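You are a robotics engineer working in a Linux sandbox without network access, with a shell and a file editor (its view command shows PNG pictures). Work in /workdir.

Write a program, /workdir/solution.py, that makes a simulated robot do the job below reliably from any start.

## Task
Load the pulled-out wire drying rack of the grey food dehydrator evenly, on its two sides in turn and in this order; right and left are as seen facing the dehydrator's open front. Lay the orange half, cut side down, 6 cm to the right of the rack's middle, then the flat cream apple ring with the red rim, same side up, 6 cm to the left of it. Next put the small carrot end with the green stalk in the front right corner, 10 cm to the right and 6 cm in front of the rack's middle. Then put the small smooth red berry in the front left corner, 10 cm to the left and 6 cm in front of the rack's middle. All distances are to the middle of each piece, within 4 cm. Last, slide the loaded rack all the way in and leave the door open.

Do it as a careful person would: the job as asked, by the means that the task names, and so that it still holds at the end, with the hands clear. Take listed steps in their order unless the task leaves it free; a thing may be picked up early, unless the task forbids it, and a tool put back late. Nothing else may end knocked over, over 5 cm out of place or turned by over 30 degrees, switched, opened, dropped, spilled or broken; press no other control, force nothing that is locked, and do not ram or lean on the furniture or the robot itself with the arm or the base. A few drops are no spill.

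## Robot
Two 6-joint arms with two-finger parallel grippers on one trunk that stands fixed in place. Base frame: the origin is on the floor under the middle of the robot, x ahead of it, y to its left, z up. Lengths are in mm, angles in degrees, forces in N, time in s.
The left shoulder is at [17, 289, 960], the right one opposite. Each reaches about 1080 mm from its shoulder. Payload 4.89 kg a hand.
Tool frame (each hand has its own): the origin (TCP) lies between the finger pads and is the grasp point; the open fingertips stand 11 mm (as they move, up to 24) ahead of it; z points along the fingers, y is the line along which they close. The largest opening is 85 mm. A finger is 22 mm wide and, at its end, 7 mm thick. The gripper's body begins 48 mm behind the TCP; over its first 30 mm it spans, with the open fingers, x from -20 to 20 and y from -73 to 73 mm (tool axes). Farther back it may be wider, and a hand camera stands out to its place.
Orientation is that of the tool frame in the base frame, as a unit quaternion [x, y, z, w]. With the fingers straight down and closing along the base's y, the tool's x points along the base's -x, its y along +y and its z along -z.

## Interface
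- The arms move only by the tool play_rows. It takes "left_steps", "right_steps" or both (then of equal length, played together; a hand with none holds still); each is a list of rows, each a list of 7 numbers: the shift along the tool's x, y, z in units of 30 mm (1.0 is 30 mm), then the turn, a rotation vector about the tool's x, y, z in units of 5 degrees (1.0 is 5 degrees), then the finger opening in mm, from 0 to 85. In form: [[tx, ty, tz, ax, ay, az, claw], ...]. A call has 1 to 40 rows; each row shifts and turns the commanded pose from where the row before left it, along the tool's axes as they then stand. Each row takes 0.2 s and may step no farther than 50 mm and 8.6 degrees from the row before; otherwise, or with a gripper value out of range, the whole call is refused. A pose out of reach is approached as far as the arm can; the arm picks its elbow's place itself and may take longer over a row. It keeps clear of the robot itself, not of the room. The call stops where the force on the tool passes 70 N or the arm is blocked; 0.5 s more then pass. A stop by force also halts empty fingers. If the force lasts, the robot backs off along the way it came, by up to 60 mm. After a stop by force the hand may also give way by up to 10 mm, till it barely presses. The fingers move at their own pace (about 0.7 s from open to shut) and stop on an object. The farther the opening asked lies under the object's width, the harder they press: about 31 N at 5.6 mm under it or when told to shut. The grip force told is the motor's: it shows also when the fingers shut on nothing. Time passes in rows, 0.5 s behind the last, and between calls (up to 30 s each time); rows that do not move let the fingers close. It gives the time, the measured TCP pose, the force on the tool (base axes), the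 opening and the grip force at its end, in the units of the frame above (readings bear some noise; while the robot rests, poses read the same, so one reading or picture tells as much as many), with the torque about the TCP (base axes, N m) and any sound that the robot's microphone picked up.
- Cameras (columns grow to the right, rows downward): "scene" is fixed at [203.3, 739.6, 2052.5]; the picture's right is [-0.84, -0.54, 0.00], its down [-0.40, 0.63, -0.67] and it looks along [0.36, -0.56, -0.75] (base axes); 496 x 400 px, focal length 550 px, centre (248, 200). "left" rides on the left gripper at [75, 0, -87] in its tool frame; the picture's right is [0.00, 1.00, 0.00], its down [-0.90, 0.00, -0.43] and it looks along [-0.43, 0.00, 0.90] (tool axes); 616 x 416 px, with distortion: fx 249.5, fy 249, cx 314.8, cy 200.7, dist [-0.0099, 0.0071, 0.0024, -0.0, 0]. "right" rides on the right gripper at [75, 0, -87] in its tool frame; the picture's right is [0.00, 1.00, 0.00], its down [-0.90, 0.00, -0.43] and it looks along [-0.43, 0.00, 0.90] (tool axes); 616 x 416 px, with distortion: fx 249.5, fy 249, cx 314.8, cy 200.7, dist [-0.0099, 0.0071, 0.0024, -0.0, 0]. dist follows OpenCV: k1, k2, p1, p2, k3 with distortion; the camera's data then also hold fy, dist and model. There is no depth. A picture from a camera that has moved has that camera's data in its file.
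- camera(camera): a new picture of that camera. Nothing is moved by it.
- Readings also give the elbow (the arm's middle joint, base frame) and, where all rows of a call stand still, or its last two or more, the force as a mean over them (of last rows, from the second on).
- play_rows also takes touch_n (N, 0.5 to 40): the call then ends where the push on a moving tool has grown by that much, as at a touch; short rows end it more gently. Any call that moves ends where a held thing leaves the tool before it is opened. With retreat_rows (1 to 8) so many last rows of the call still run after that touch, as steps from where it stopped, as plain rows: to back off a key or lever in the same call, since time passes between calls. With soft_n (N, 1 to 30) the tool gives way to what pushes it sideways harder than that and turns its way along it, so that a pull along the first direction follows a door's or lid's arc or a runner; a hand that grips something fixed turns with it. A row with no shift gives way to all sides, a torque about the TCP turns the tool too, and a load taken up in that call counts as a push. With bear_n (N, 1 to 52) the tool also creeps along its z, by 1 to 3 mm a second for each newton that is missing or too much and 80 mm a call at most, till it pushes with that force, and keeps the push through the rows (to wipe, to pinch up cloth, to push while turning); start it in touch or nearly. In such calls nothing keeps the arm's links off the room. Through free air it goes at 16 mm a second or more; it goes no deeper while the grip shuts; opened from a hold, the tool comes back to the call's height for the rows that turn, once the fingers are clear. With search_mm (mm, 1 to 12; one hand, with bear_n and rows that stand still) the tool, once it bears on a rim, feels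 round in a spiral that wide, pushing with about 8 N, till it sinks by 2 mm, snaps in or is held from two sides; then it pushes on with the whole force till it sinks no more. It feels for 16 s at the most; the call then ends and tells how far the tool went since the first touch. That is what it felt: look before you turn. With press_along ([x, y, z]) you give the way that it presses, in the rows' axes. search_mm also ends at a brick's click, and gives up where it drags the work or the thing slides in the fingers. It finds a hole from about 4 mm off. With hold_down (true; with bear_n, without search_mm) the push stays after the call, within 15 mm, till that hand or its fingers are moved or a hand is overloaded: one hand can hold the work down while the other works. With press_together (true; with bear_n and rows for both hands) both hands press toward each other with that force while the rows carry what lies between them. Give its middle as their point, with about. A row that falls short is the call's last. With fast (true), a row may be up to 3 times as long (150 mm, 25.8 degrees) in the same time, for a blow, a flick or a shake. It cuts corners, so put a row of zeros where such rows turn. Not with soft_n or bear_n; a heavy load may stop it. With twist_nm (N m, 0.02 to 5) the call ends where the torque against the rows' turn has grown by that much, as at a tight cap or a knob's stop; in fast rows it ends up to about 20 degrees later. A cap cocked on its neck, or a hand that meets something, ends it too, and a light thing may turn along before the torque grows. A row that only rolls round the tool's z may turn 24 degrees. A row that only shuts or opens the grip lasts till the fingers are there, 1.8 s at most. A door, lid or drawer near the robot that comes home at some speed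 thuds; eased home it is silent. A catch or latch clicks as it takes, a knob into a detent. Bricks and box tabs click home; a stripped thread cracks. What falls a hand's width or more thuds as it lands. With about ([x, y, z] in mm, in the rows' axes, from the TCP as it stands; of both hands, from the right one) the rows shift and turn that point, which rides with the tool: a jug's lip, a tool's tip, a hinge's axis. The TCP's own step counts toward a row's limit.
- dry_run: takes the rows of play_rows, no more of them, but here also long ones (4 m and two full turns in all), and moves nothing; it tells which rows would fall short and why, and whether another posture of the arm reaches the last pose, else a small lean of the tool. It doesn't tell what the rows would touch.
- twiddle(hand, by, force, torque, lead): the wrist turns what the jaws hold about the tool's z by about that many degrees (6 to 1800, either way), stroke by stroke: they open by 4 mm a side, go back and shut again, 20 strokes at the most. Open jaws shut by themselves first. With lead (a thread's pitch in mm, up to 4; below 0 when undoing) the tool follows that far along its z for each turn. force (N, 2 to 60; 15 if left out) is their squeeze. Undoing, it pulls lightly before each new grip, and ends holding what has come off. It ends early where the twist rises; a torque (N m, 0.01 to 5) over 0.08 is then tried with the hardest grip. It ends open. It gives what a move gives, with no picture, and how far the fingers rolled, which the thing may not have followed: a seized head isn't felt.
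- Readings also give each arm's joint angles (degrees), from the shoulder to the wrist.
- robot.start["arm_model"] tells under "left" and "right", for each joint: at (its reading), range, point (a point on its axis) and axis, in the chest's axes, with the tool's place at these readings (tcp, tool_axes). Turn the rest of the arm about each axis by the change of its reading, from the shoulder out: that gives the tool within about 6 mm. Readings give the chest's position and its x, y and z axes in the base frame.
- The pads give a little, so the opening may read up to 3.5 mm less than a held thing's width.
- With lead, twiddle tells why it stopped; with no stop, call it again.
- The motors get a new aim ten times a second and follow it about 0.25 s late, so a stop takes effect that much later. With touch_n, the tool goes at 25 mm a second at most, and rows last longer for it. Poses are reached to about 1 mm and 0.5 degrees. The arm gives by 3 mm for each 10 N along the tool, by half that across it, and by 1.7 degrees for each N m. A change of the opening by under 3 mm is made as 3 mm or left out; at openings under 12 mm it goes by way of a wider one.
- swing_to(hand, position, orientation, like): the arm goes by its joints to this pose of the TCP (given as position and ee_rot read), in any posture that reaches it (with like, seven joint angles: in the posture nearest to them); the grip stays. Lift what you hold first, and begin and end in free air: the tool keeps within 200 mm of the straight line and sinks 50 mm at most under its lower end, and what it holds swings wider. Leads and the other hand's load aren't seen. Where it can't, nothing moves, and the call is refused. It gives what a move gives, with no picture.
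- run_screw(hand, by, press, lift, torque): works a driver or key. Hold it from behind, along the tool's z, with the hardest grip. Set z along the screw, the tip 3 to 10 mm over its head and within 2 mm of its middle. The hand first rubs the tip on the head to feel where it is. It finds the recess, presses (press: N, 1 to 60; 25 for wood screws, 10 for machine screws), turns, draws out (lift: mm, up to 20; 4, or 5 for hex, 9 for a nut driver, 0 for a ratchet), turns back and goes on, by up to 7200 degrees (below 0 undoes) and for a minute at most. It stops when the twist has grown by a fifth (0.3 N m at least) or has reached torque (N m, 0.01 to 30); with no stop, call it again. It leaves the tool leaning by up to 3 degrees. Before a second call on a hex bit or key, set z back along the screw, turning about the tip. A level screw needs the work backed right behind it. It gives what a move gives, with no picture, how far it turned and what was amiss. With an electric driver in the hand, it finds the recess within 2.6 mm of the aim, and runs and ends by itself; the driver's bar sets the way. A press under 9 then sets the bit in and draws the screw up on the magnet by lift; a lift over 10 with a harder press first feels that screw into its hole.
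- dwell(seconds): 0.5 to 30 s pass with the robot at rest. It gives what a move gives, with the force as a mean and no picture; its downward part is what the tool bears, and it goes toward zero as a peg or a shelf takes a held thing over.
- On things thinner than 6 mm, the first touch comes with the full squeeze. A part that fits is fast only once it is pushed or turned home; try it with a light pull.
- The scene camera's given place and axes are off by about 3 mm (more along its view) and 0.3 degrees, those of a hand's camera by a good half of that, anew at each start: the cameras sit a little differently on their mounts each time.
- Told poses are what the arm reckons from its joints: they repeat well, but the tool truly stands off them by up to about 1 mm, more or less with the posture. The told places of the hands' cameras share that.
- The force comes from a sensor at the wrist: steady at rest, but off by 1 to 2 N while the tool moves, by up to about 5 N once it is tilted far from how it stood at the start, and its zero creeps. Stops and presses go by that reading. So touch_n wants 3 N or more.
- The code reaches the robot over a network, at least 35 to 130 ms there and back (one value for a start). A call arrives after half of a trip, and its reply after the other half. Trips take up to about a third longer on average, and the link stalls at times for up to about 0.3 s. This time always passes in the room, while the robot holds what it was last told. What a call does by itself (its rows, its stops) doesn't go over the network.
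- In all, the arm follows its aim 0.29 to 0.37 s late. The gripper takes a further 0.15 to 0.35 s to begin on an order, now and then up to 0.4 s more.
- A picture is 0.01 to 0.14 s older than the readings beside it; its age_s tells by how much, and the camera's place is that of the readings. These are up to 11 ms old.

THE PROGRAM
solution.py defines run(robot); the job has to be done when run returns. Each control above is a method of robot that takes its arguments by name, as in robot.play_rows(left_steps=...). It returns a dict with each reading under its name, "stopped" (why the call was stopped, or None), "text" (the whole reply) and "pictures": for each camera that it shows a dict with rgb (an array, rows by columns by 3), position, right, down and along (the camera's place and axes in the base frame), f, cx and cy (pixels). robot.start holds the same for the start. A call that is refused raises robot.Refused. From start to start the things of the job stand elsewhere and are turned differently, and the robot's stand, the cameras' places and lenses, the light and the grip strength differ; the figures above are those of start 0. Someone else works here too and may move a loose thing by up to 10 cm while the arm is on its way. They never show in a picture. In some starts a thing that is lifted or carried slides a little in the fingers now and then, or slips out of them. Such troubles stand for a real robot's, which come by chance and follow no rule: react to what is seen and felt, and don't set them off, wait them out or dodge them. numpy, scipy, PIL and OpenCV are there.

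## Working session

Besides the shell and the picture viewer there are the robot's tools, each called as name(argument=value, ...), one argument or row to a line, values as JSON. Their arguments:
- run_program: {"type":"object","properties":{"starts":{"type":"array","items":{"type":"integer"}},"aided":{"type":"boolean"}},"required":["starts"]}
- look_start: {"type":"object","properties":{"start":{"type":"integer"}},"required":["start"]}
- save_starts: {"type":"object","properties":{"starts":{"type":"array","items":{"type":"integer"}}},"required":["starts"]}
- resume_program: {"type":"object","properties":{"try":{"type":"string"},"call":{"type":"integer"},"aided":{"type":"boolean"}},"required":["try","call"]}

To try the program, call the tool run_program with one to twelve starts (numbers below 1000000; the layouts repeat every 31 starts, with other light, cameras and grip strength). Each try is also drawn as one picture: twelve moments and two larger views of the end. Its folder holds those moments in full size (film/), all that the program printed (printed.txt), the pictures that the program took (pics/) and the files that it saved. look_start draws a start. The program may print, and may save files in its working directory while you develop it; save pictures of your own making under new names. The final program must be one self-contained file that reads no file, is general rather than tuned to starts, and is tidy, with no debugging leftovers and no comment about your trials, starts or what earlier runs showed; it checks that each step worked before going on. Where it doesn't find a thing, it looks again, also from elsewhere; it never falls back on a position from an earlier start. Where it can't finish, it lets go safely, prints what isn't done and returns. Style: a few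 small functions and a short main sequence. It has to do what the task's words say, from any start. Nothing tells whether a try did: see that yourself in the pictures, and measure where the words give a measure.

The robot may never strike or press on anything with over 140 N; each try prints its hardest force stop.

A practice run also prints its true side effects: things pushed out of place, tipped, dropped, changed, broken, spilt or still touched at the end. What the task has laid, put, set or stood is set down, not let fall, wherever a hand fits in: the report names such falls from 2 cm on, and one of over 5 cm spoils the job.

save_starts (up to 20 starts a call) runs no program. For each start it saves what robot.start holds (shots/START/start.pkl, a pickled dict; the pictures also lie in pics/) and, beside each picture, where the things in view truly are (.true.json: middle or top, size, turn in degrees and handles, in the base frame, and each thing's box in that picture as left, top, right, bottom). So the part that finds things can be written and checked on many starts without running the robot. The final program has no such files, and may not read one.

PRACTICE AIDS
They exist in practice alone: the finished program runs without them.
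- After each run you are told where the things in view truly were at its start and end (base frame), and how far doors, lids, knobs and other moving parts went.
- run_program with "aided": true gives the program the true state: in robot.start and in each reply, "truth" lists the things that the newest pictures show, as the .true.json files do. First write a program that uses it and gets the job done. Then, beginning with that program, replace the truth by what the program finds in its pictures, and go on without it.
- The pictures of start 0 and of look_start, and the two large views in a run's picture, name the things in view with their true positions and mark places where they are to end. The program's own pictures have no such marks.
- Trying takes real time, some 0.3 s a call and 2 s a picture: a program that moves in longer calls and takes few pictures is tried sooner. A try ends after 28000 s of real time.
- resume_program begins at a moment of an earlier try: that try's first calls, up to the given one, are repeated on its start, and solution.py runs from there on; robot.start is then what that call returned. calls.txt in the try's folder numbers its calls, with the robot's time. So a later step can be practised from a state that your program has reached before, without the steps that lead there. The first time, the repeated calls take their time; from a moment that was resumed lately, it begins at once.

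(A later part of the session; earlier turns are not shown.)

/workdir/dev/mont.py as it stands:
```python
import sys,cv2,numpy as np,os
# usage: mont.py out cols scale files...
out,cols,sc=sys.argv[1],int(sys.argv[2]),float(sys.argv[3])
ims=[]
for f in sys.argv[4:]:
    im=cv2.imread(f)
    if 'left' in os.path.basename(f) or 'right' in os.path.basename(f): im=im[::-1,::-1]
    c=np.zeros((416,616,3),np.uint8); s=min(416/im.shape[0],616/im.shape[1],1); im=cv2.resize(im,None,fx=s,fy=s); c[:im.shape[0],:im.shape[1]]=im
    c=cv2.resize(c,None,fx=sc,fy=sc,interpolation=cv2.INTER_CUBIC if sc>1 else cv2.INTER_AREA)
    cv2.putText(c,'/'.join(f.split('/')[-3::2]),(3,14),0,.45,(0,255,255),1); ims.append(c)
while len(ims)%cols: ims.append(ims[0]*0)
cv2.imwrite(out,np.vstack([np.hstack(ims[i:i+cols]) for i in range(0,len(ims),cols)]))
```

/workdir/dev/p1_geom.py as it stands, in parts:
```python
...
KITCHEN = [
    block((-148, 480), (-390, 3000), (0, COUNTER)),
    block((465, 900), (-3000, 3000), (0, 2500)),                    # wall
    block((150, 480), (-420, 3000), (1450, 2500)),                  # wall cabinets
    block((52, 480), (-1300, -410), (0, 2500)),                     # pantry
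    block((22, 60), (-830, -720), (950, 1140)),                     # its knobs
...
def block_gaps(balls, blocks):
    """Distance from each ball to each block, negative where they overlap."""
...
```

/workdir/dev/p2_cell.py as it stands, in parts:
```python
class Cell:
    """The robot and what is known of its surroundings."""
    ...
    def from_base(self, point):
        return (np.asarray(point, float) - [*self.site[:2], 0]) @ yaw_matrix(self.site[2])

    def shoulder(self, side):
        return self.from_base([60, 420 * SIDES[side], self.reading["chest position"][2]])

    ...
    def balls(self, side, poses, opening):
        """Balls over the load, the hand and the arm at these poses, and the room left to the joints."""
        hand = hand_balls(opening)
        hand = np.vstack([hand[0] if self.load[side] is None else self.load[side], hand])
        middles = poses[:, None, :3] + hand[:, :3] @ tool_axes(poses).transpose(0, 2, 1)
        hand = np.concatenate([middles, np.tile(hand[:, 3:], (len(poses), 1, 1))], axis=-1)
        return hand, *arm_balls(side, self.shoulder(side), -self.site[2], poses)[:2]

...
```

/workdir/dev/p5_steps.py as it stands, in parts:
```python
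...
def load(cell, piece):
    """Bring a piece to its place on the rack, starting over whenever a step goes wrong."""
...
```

```bash
cd /workdir && python3 dev/mont.py tmp/a.png 2 1.0 runs/009_start21/film/05_109s.png runs/009_start21/film/06_130s.png && python3 - <<'E'
import pickle,numpy as np,sys
np.set_printoptions(suppress=True,precision=1,linewidth=200)
src=''.join(open(f'/workdir/dev/{n}.py').read() for n in ['p0_head','p1_geom','p2_cell','p3_plan'])
exec(src)
d=pickle.load(open('/workdir/runs/009_start21/p013.pkl','rb'))
class R: start=d['reading']
c=Cell(R); c.site=d['site']
print(c.site,c.shoulder('right'),c.shoulder('left'))
print(d['reading']['right_joint angles'], c.from_base(d['reading']['right_elbow']))
for pose in [c.pose('right'),np.array([-74,384,928,210.1,0,20])]:
    hand,arm,room=c.balls('right',pose[None],85)
    b=np.concatenate([hand,arm],1)[0]
    g=block_gaps(b,KITCHEN)
    print(pose,room)
    for i in range(len(b)): 
        if g[i,8:10].min()<60: print(i,b[i],g[i,8:10])
print(arm[0])
print(c.from_base([564.0, -187.0, 1044.0]),c.from_base([649.0, -482.0, 914.0]),c.from_base([591.0, -332.0, 1041.0]))
E
```

```text
[ 502. -559.  -45.] [-410.8 -214.3  959.9] [-1004.8   379.7   959.9]
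[1.9, 39.8, 0.0, 56.9, 77.8, 84.2, -163.6] [-230.6  -11.1 1287.1]
[-63.7 388.8 980.7 209.6  -0.   19.8] [9.4]
24 [  -1.7  232.1 1247.4   44. ] [ 48.1 236.1]
25 [ -38.9  190.8 1254.    44. ] [ 45.  228.6]
[-74.  384.  928.  210.1   0.   20. ] [9.2]
21 [   5.9  289.3 1188.3   43. ] [ 55.8 198.9]
22 [  41.5  256.4 1188.3   43. ] [ 41.5 233.3]
23 [  26.8  270.  1188.3   44. ] [ 46.4 217.6]
24 [  -9.2  229.4 1202.2   44. ] [  7.3 203.2]
25 [ -45.3  188.9 1216.1   44. ] [  7.1 200. ]
26 [ -81.4  148.4 1230.    44. ] [ 39.6 208.4]
[[ -34.4  390.8 1171.8   43. ]
 [ -74.2  347.8 1192.2   43. ]
 [ -29.7  322.2 1188.3   43. ]
 [   5.9  289.3 1188.3   43. ]
 [  41.5  256.4 1188.3   43. ]
 [  26.8  270.  1188.3   44. ]
 [  -9.2  229.4 1202.2   44. ]
 [ -45.3  188.9 1216.1   44. ]
 [ -81.4  148.4 1230.    44. ]
 [-117.4  107.8 1243.9   44. ]
 [-153.5   67.3 1257.8   44. ]
 [-189.6   26.8 1271.8   44. ]
 [-225.6  -13.7 1285.7   44. ]
 [-240.3   -0.2 1285.7   60. ]
 [-328.5   81.2 1285.7   60. ]
 [-327.    79.9 1285.7   62. ]
 [-364.1   39.8 1220.5   62. ]
 [-401.1   -0.3 1155.4   62. ]
 [-438.1  -40.4 1090.2   62. ]
 [-475.2  -80.5 1025.1   62. ]
 [-512.2 -120.6  959.9   62. ]]
[-219.2  306.9 1044. ] [ 49.5 158.4 914. ] [ -97.6  223.4 1041. ]
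```

View /workdir/tmp/a.png

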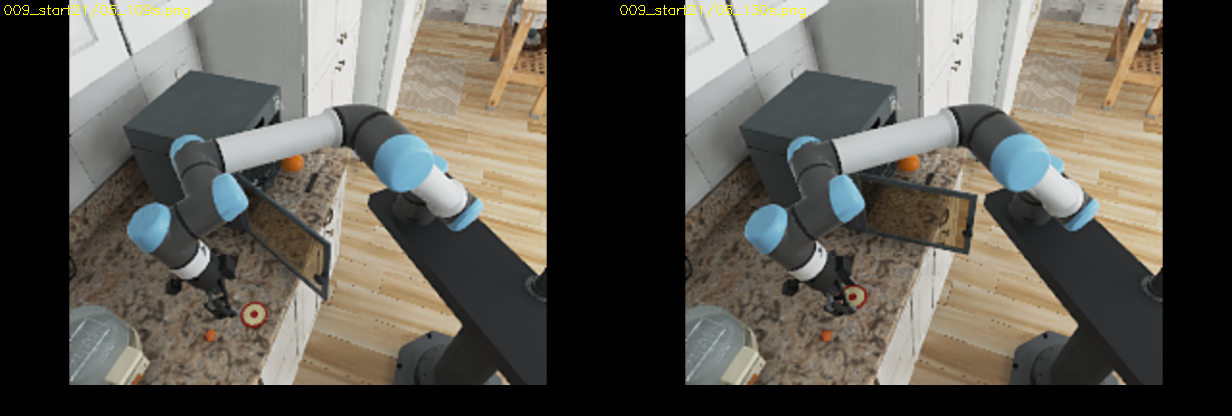

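```bash
cd /workdir && python3 - <<'E'
import pickle,cv2,numpy as np
ims=[pickle.load(open(f'runs/009_start{s}/p001.pkl','rb'))['pic']['rgb'] for s in (1,5,9,21)]
cv2.imwrite('tmp/a.png',np.vstack([np.hstack(ims[:2]),np.hstack(ims[2:])])[...,::-1])
E
```

```text
(no output)
```

View /workdir/tmp/a.png

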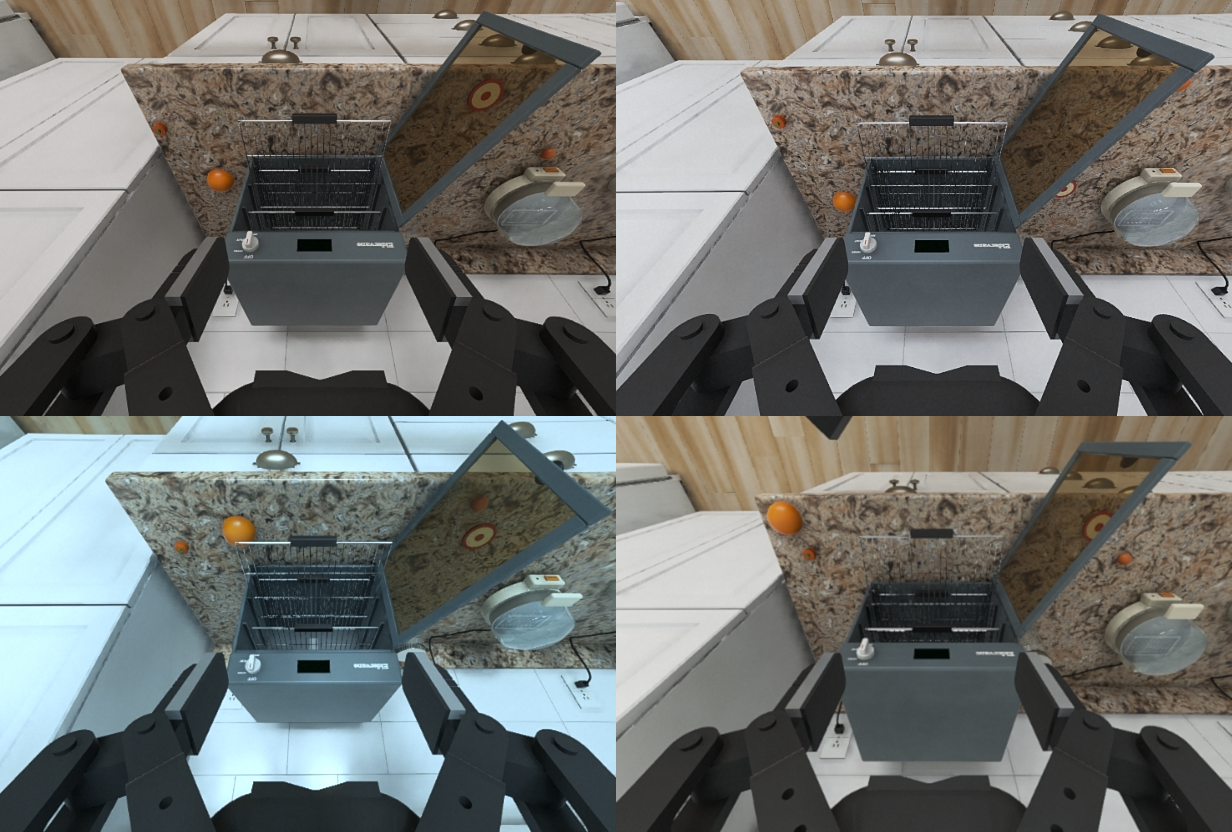

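```bash
cd /workdir && for s in 005_start0 009_start1 009_start5 009_start9; do echo $s; grep -E 'slide_in|slide_|travelled' runs/$s/printed.txt | cut -c1-200; done; grep -v '  true ' runs/009_start1/printed.txt | cut -c1-200 | sed -n 1,75p
```

```text
005_start0
009_start1
 271.1 cpu   9 set_ run/slide_ l [-106.8  108.4 1150.5  -10.3   -0.2   24.6] F [-0.1, 0.9, 1.3] grip 0.0 0.0 25.7 
 273.1 cpu   9 play slide_in/travel l [-175.5   -0.2 1036.6    0.4    0.    60.3] F [-0.7, 1.8, 2.6] grip 0.0 0.0 25.5 
       picture 31 left look/slide_in/run/<module>
 275.4 cpu   9 play slide_in/move l [-138.     0.3 1034.2   -0.2    0.1   60.1] F [-0.6, 1.7, 2.2] grip 0.0 0.0 25.4 
 288.1 cpu   9 play run/slide_ l [  31.4   -1.8 1034.9   -0.3    0.2   60.1] F [-5.0, 1.5, 3.0] grip 0.0 0.0 23.9 
 291.0 cpu   9 play run/slide_ l [  38.    -1.  1035.3   -0.2    0.3   59.7] F [-1.6, 1.6, 2.3] grip 0.0 0.0 23.4 stopped in row 12 (left hand): TOUCH
 293.4 cpu   9 play slide_in/move l [ -85.4    0.9 1034.5    0.1   -0.3   60.1] F [-0.2, 2.0, 2.2] grip 0.0 0.0 25.9 
       picture 32 left look/slide_in/run/<module>
 295.4 cpu   9 play slide_in/move l [-175.8   -0.7 1085.7    0.1    0.1   60.1] F [0.0, 1.6, 2.3] grip 0.0 0.0 26.3 
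       picture 33 left look/slide_in/run/<module>
travelled 163.8739646361451
009_start5
 223.1 cpu   7 set_ run/slide_ l [ -60.6  100.4 1155.8  -20.    -0.    -0.1] F [0.8, -0.2, -0.2] grip 0.0 0.0 25.7 
 226.2 cpu   7 play slide_in/travel l [-175.2   -0.1 1036.1    0.     0.    60. ] F [1.6, 0.2, 1.7] grip 0.0 0.0 26.0 
       picture 24 left look/slide_in/run/<module>
 228.6 cpu   7 play slide_in/move l [-138.1   -0.2 1035.9   -0.     0.    59.9] F [1.2, 0.6, 1.9] grip 0.0 0.0 25.8 
 241.5 cpu   7 play run/slide_ l [  31.4   -0.5 1035.9   -0.     0.    59.9] F [-2.6, 0.4, 1.4] grip 0.0 0.0 26.3 
 244.4 cpu   7 play run/slide_ l [  37.8   -0.5 1036.2   -0.     0.    59.7] F [0.6, 0.6, 1.4] grip 0.0 0.0 25.6 stopped in row 11 (left hand): TOUCH
 246.9 cpu   7 play slide_in/move l [ -85.4    1.  1035.    -0.     0.    60. ] F [2.6, 0.2, 1.2] grip 0.0 0.0 25.7 
       picture 25 left look/slide_in/run/<module>
 249.0 cpu   7 play slide_in/move l [-176.4   -0.4 1085.5   -0.     0.    59.9] F [2.7, 0.7, 0.5] grip 0.0 0.0 26.0 
       picture 26 left look/slide_in/run/<module>
travelled 163.67396463614506
009_start9
 215.9 cpu   7 set_ run/slide_ l [ -86.8  109.6 1155.7  -20.    -0.1   14.8] F [0.7, 0.8, -0.1] grip 0.0 0.0 30.1 
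 218.6 cpu   7 play slide_in/travel l [-175.9    0.3 1036.6    0.4    0.    59.7] F [2.1, -0.6, -1.9] grip 0.0 0.0 30.0 
       picture 24 left look/slide_in/run/<module>
 221.0 cpu   7 play slide_in/move l [-138.1   -0.3 1035.5   -0.     0.    60.1] F [1.9, -0.6, -1.9] grip 0.0 0.0 29.8 
 234.0 cpu   7 play run/slide_ l [  31.7   -1.6 1036.1    0.     0.    60.1] F [-1.5, 0.9, -2.3] grip 0.0 0.0 30.7 
 236.7 cpu   7 play run/slide_ l [  37.7   -1.5 1036.3    0.     0.    60.1] F [1.6, -0.2, -2.3] grip 0.0 0.0 32.0 stopped in row 11 (left hand): TOUCH
 239.3 cpu   7 play slide_in/move l [ -86.1    1.5 1035.3   -0.1    0.1   60.3] F [2.2, -0.9, -2.4] grip 0.0 0.0 30.3 
       picture 25 left look/slide_in/run/<module>
 241.3 cpu   7 play slide_in/move l [-175.4    0.3 1085.9   -0.     0.    60.1] F [2.6, -1.1, -2.1] grip 0.0 0.0 29.7 
       picture 26 left look/slide_in/run/<module>
travelled 163.57396463614515
   3.3 cpu   1 play use_arm/travel l [-332.1  637.1 1280.5   26.2   -0.2   -0.2] F [0.3, -0.2, 0.3] grip 85.0 85.3 0.1 
   5.6 cpu   1 play aim_came/travel r [-212.7    0.7 1389.1   -0.1    0.1   20.2] F [0.5, -0.9, -1.6] grip 85.0 85.3 0.1 
       picture 1 right find_dehydrator/run/<module>/_run_code
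       picture 2 scene find_dehydrator/run/<module>/_run_code
   9.0 cpu   1 play aim_came/travel r [-110.3 -269.6 1275.     0.2   -0.1   10.1] F [0.7, -0.3, -1.0] grip 85.0 85.3 0.1 
       picture 3 right look/search/load/run
  12.0 cpu   1 set_ load/take r [-110.1 -270.3 1274.9    0.2   -0.1   10.1] F [0.8, -0.3, -1.0] grip 85.0 85.3 0.1 
  14.8 cpu   1 play take/travel r [ 103.4 -283.5 1027.4   29.9    0.3   24.7] F [1.7, -0.4, -1.2] grip 85.0 85.3 0.0 
       picture 4 right look/take/load/run
  17.9 cpu   1 play take/move r [ 124.5 -269.9  980.1   29.8   -0.2   25.2] F [1.9, -0.1, -1.2] grip 85.0 85.3 0.0 
       picture 5 right look/take/load/run
  20.2 cpu   1 play take/move r [ 136.9 -263.6  948.4   30.2   -0.2   25.1] F [1.0, -0.6, -1.2] grip 85.0 85.3 0.1 
  21.9 cpu   1 play take/move r [ 137.6 -263.7  933.8   30.3    0.2   24.7] F [2.1, 0.2, -0.8] grip 85.0 85.3 0.1 
  24.5 cpu   1 play load/take r [ 137.6 -263.7  928.5   29.7    0.1   25.4] F [2.1, -0.4, -0.1] grip 85.0 85.3 0.3 stopped in row 10 (right hand): TOUCH
  25.5 cpu   1 play take/move r [ 137.  -262.9  933.5   29.8   -0.2   24.7] F [2.0, -0.6, -1.1] grip 85.0 85.3 0.1 
  27.4 cpu   1 set_ take/squeez r [ 137.  -262.9  933.5   29.8   -0.2   24.7] F [1.6, -0.8, -0.8] grip 73.0 73.3 0.1 
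  28.9 cpu   1 set_ take/squeez r [ 137.  -262.9  933.6   29.8   -0.2   24.7] F [1.7, -0.8, -0.9] grip 70.0 70.3 0.4 
  30.3 cpu   1 set_ take/squeez r [ 137.1 -262.9  934.1   29.9   -0.1   24.7] F [1.6, -0.5, 0.5] grip 67.0 68.0 2.7 
  33.0 cpu   1 set_ take/squeez r [ 136.9 -262.8  934.2   29.9   -0.1   24.6] F [1.2, 0.5, -0.2] grip 66.0 67.2 4.1 
  35.6 cpu   1 set_ take/squeez r [ 137.5 -263.3  934.3   29.8   -0.1   24.6] F [2.0, 0.3, -0.2] grip 65.0 66.8 4.3 
  38.3 cpu   1 set_ take/squeez r [ 137.2 -263.3  934.5   29.8    0.    24.6] F [2.2, 0.0, 1.2] grip 64.0 65.9 7.9 
  40.5 cpu   1 play take/move r [ 112.9 -276.7 1008.3   30.4   -0.1   25.1] F [1.6, -0.4, -1.4] grip 64.0 63.6 0.1 stopped in row 9 (right hand): the held thing left the tool; the commanded pose is no
Trying again: the right hand was stopped: stopped in row 9 (right hand): the held thing left the tool; the commanded pose is now the measured one
  42.6 cpu   2 set_ load/withdr r [ 113.  -276.9 1008.1   30.4   -0.1   25.1] F [1.9, -1.0, -1.4] grip 83.6 83.6 0.0 
  43.8 cpu   2 play load/withdr r [ 112.5 -276.7 1022.1   30.4   -0.1   25.1] F [1.8, -0.8, -1.3] grip 83.6 83.6 0.0 
  46.5 cpu   2 play aim_came/travel r [-110.4 -269.8 1274.6   -0.1   -0.2   10.2] F [0.2, -0.4, -0.7] grip 83.6 83.6 0.1 
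       picture 6 right look/search/load/run
  48.7 cpu   2 set_ load/take r [-110.3 -269.8 1274.7    0.     0.1   10. ] F [0.8, -0.3, -0.7] grip 85.0 83.6 0.0 
  51.4 cpu   2 play take/travel r [  90.5 -281.9 1030.2   20.2   -0.1   25. ] F [1.6, -0.1, -0.5] grip 85.0 83.6 0.0 
       picture 7 right look/take/load/run
  54.5 cpu   2 play take/move r [ 112.4 -273.9  979.    20.    -0.1   24.8] F [1.4, -0.2, -0.4] grip 85.0 83.6 0.1 
       picture 8 right look/take/load/run
  56.8 cpu   2 play take/move r [ 126.  -268.2  948.3   20.    -0.1   24.8] F [1.1, -0.8, -1.2] grip 85.0 83.6 0.1 
  58.5 cpu   2 play take/move r [ 126.  -268.6  933.4   19.6   -0.1   25.4] F [1.6, -0.9, -0.6] grip 85.0 83.6 0.1 
  60.7 cpu   2 play load/take r [ 126.2 -268.9  929.1   20.    -0.1   24.8] F [2.2, -0.8, 0.1] grip 85.0 83.6 0.4 stopped in row 8 (right hand): TOUCH
  61.8 cpu   2 play take/move r [ 125.9 -267.8  933.9   20.    -0.1   24.8] F [1.9, -0.6, -1.6] grip 85.0 83.6 0.1 
  63.6 cpu   2 set_ take/squeez r [ 125.8 -267.8  934.    20.    -0.1   24.8] F [1.9, -0.6, -1.7] grip 73.0 73.5 0.0 
  65.1 cpu   2 set_ take/squeez r [ 125.8 -267.8  934.    20.    -0.1   24.8] F [1.9, -0.8, -1.4] grip 70.0 70.8 0.0 
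  66.5 cpu   2 set_ take/squeez r [ 125.8 -267.9  934.2   20.    -0.1   24.8] F [2.5, -0.8, -0.9] grip 67.0 68.0 0.9 
  68.2 cpu   2 set_ take/squeez r [ 125.3 -267.   934.7   20.    -0.1   24.8] F [1.4, -0.3, -0.9] grip 64.0 65.9 5.6 
  71.3 cpu   2 play take/move r [  89.3 -282.3 1029.    20.    -0.2   25.4] F [2.5, -0.6, -2.8] grip 64.0 65.5 5.9 
       picture 9 right look/take/load/run
  75.7 cpu   3 play put/travel r [ -53.5  -76.3 1142.1   19.8    0.    25.4] F [1.6, -0.4, -1.6] grip 64.0 64.0 0.0 stopped in row 17 (right hand): the held thing left the tool; the commanded pose is 
Trying again: the right arm did not get there: stopped in row 17 (right hand): the held thing left the tool; the commanded pose is now the measured one
  77.6 cpu   3 set_ load/withdr r [ -53.6  -76.3 1142.2   20.     0.1   25.4] F [1.1, -0.7, -1.5] grip 84.0 84.0 0.0 
  78.8 cpu   3 play load/withdr r [ -53.7  -76.3 1157.    20.     0.1   25.4] F [1.8, 0.2, -2.3] grip 84.0 84.0 0.1 
  80.9 cpu   3 play aim_came/travel r [-110.6 -269.6 1274.5    0.     0.1   10.1] F [0.7, -0.6, -0.7] grip 84.0 84.0 0.1 
       picture 10 right look/search/load/run
  83.2 cpu   4 set_ load/take r [-110.5 -269.5 1274.1    0.     0.    10. ] F [0.6, -0.5, -1.4] grip 85.0 84.0 0.1 
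  85.5 cpu   4 play take/travel r [ -89.1  -82.7 1141.   -30.2   -0.    25.1] F [0.3, -0.3, -0.8] grip 85.0 84.0 0.0 
       picture 11 right look/take/load/run
  88.6 cpu   4 play take/move r [ -70.   -94.1 1091.8  -30.1   -0.1   25.1] F [0.1, -0.7, -0.6] grip 85.0 84.0 0.0 
       picture 12 right look/take/load/run
  90.9 cpu   4 play take/move r [ -56.8 -101.4 1059.4  -30.1   -0.1   25.1] F [0.0, -1.5, -0.7] grip 85.0 84.0 0.0 
  92.5 cpu   4 play take/move r [ -56.4 -101.8 1046.   -30.     0.3   24.8] F [0.3, -0.5, -0.9] grip 85.0 84.0 0.1 
  95.2 cpu   4 play load/take r [ -56.5 -101.9 1040.9  -30.     0.1   24.9] F [0.4, -0.4, 0.1] grip 85.0 84.0 0.2 stopped in row 10 (right hand): TOUCH
  96.2 cpu   4 play take/move r [ -56.9 -101.8 1046.4  -30.    -0.2   25.2] F [0.0, -1.2, -2.0] grip 85.0 84.0 0.1 
  98.1 cpu   4 set_ take/squeez r [ -56.8 -101.9 1046.3  -30.    -0.2   25.2] F [0.1, -0.6, -2.0] grip 73.0 72.9 0.0 
  99.5 cpu   4 set_ take/squeez r [ -56.8 -101.9 1046.3  -30.    -0.2   25.2] F [0.0, -1.1, -1.7] grip 70.0 69.9 0.0 
 101.0 cpu   4 set_ take/squeez r [ -56.8 -101.8 1046.5  -30.    -0.2   25.2] F [0.4, -0.4, -1.5] grip 67.0 67.6 1.9 
 103.6 cpu   4 set_ take/squeez r [ -56.9 -101.8 1046.6  -30.    -0.2   25.2] F [0.4, -0.3, -1.0] grip 66.0 67.6 2.7 
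 106.3 cpu   4 set_ take/squeez r [ -56.9 -101.4 1046.3  -30.    -0.    25.2] F [0.7, -0.3, -0.3] grip 65.0 66.8 5.1 
 109.1 cpu   4 play take/move r [ -88.9  -82.8 1141.2  -30.    -0.1   24.5] F [0.7, -1.1, -2.8] grip 65.0 66.8 4.4 
       picture 13 right look/take/load/run
 110.5 cpu   4 play put/travel r [ -50.4  -37.9 1142.   -29.6    0.1   24.7] F [-0.2, -1.0, -2.7] grip 65.0 66.8 4.5 
       picture 14 right look/put/load/run
 114.8 cpu   4 play load/put r [ -17.7  -56.4 1059.8  -30.     0.1   24.7] F [0.4, -0.5, -1.5] grip 65.0 66.8 4.2 
 117.8 cpu   4 play load/put r [ -17.7  -56.6 1046.1  -30.     0.1   24.7] F [0.6, -0.8, -0.1] grip 65.0 66.8 4.7 stopped in row 12 (right hand): TOUCH
 119.6 cpu   4 set_ load/put r [ -17.7  -56.6 1046.1  -30.     0.1   24.7] F [0.4, -0.6, -0.8] grip 85.0 85.3 0.2 
 122.3 cpu   4 play put/move r [ -49.   -38.3 1141.9  -30.    -0.4   24.4] F [0.2, -0.7, -1.6] grip 85.0 85.3 0.1 
       picture 15 right look/put/load/run
 127.5 cpu   5 play use_arm/travel r [-349.8 -587.1 1277.   -31.     0.4    0.1] F [0.1, 0.4, -1.1] grip 85.0 85.3 0.0 
 129.0 cpu   5 set_ load/take l [-332.   637.3 1280.1   26.2   -0.1   -0.2] F [-0.4, -0.2, 0.2] grip 85.0 85.3 0.1 
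 132.4 cpu   5 play take/travel l [-102.5  376.5 1035.9  -60.3    0.    10.1] F [0.7, -0.2, 0.8] grip 85.0 85.3 0.1 
       picture 16 left look/take/load/run
```

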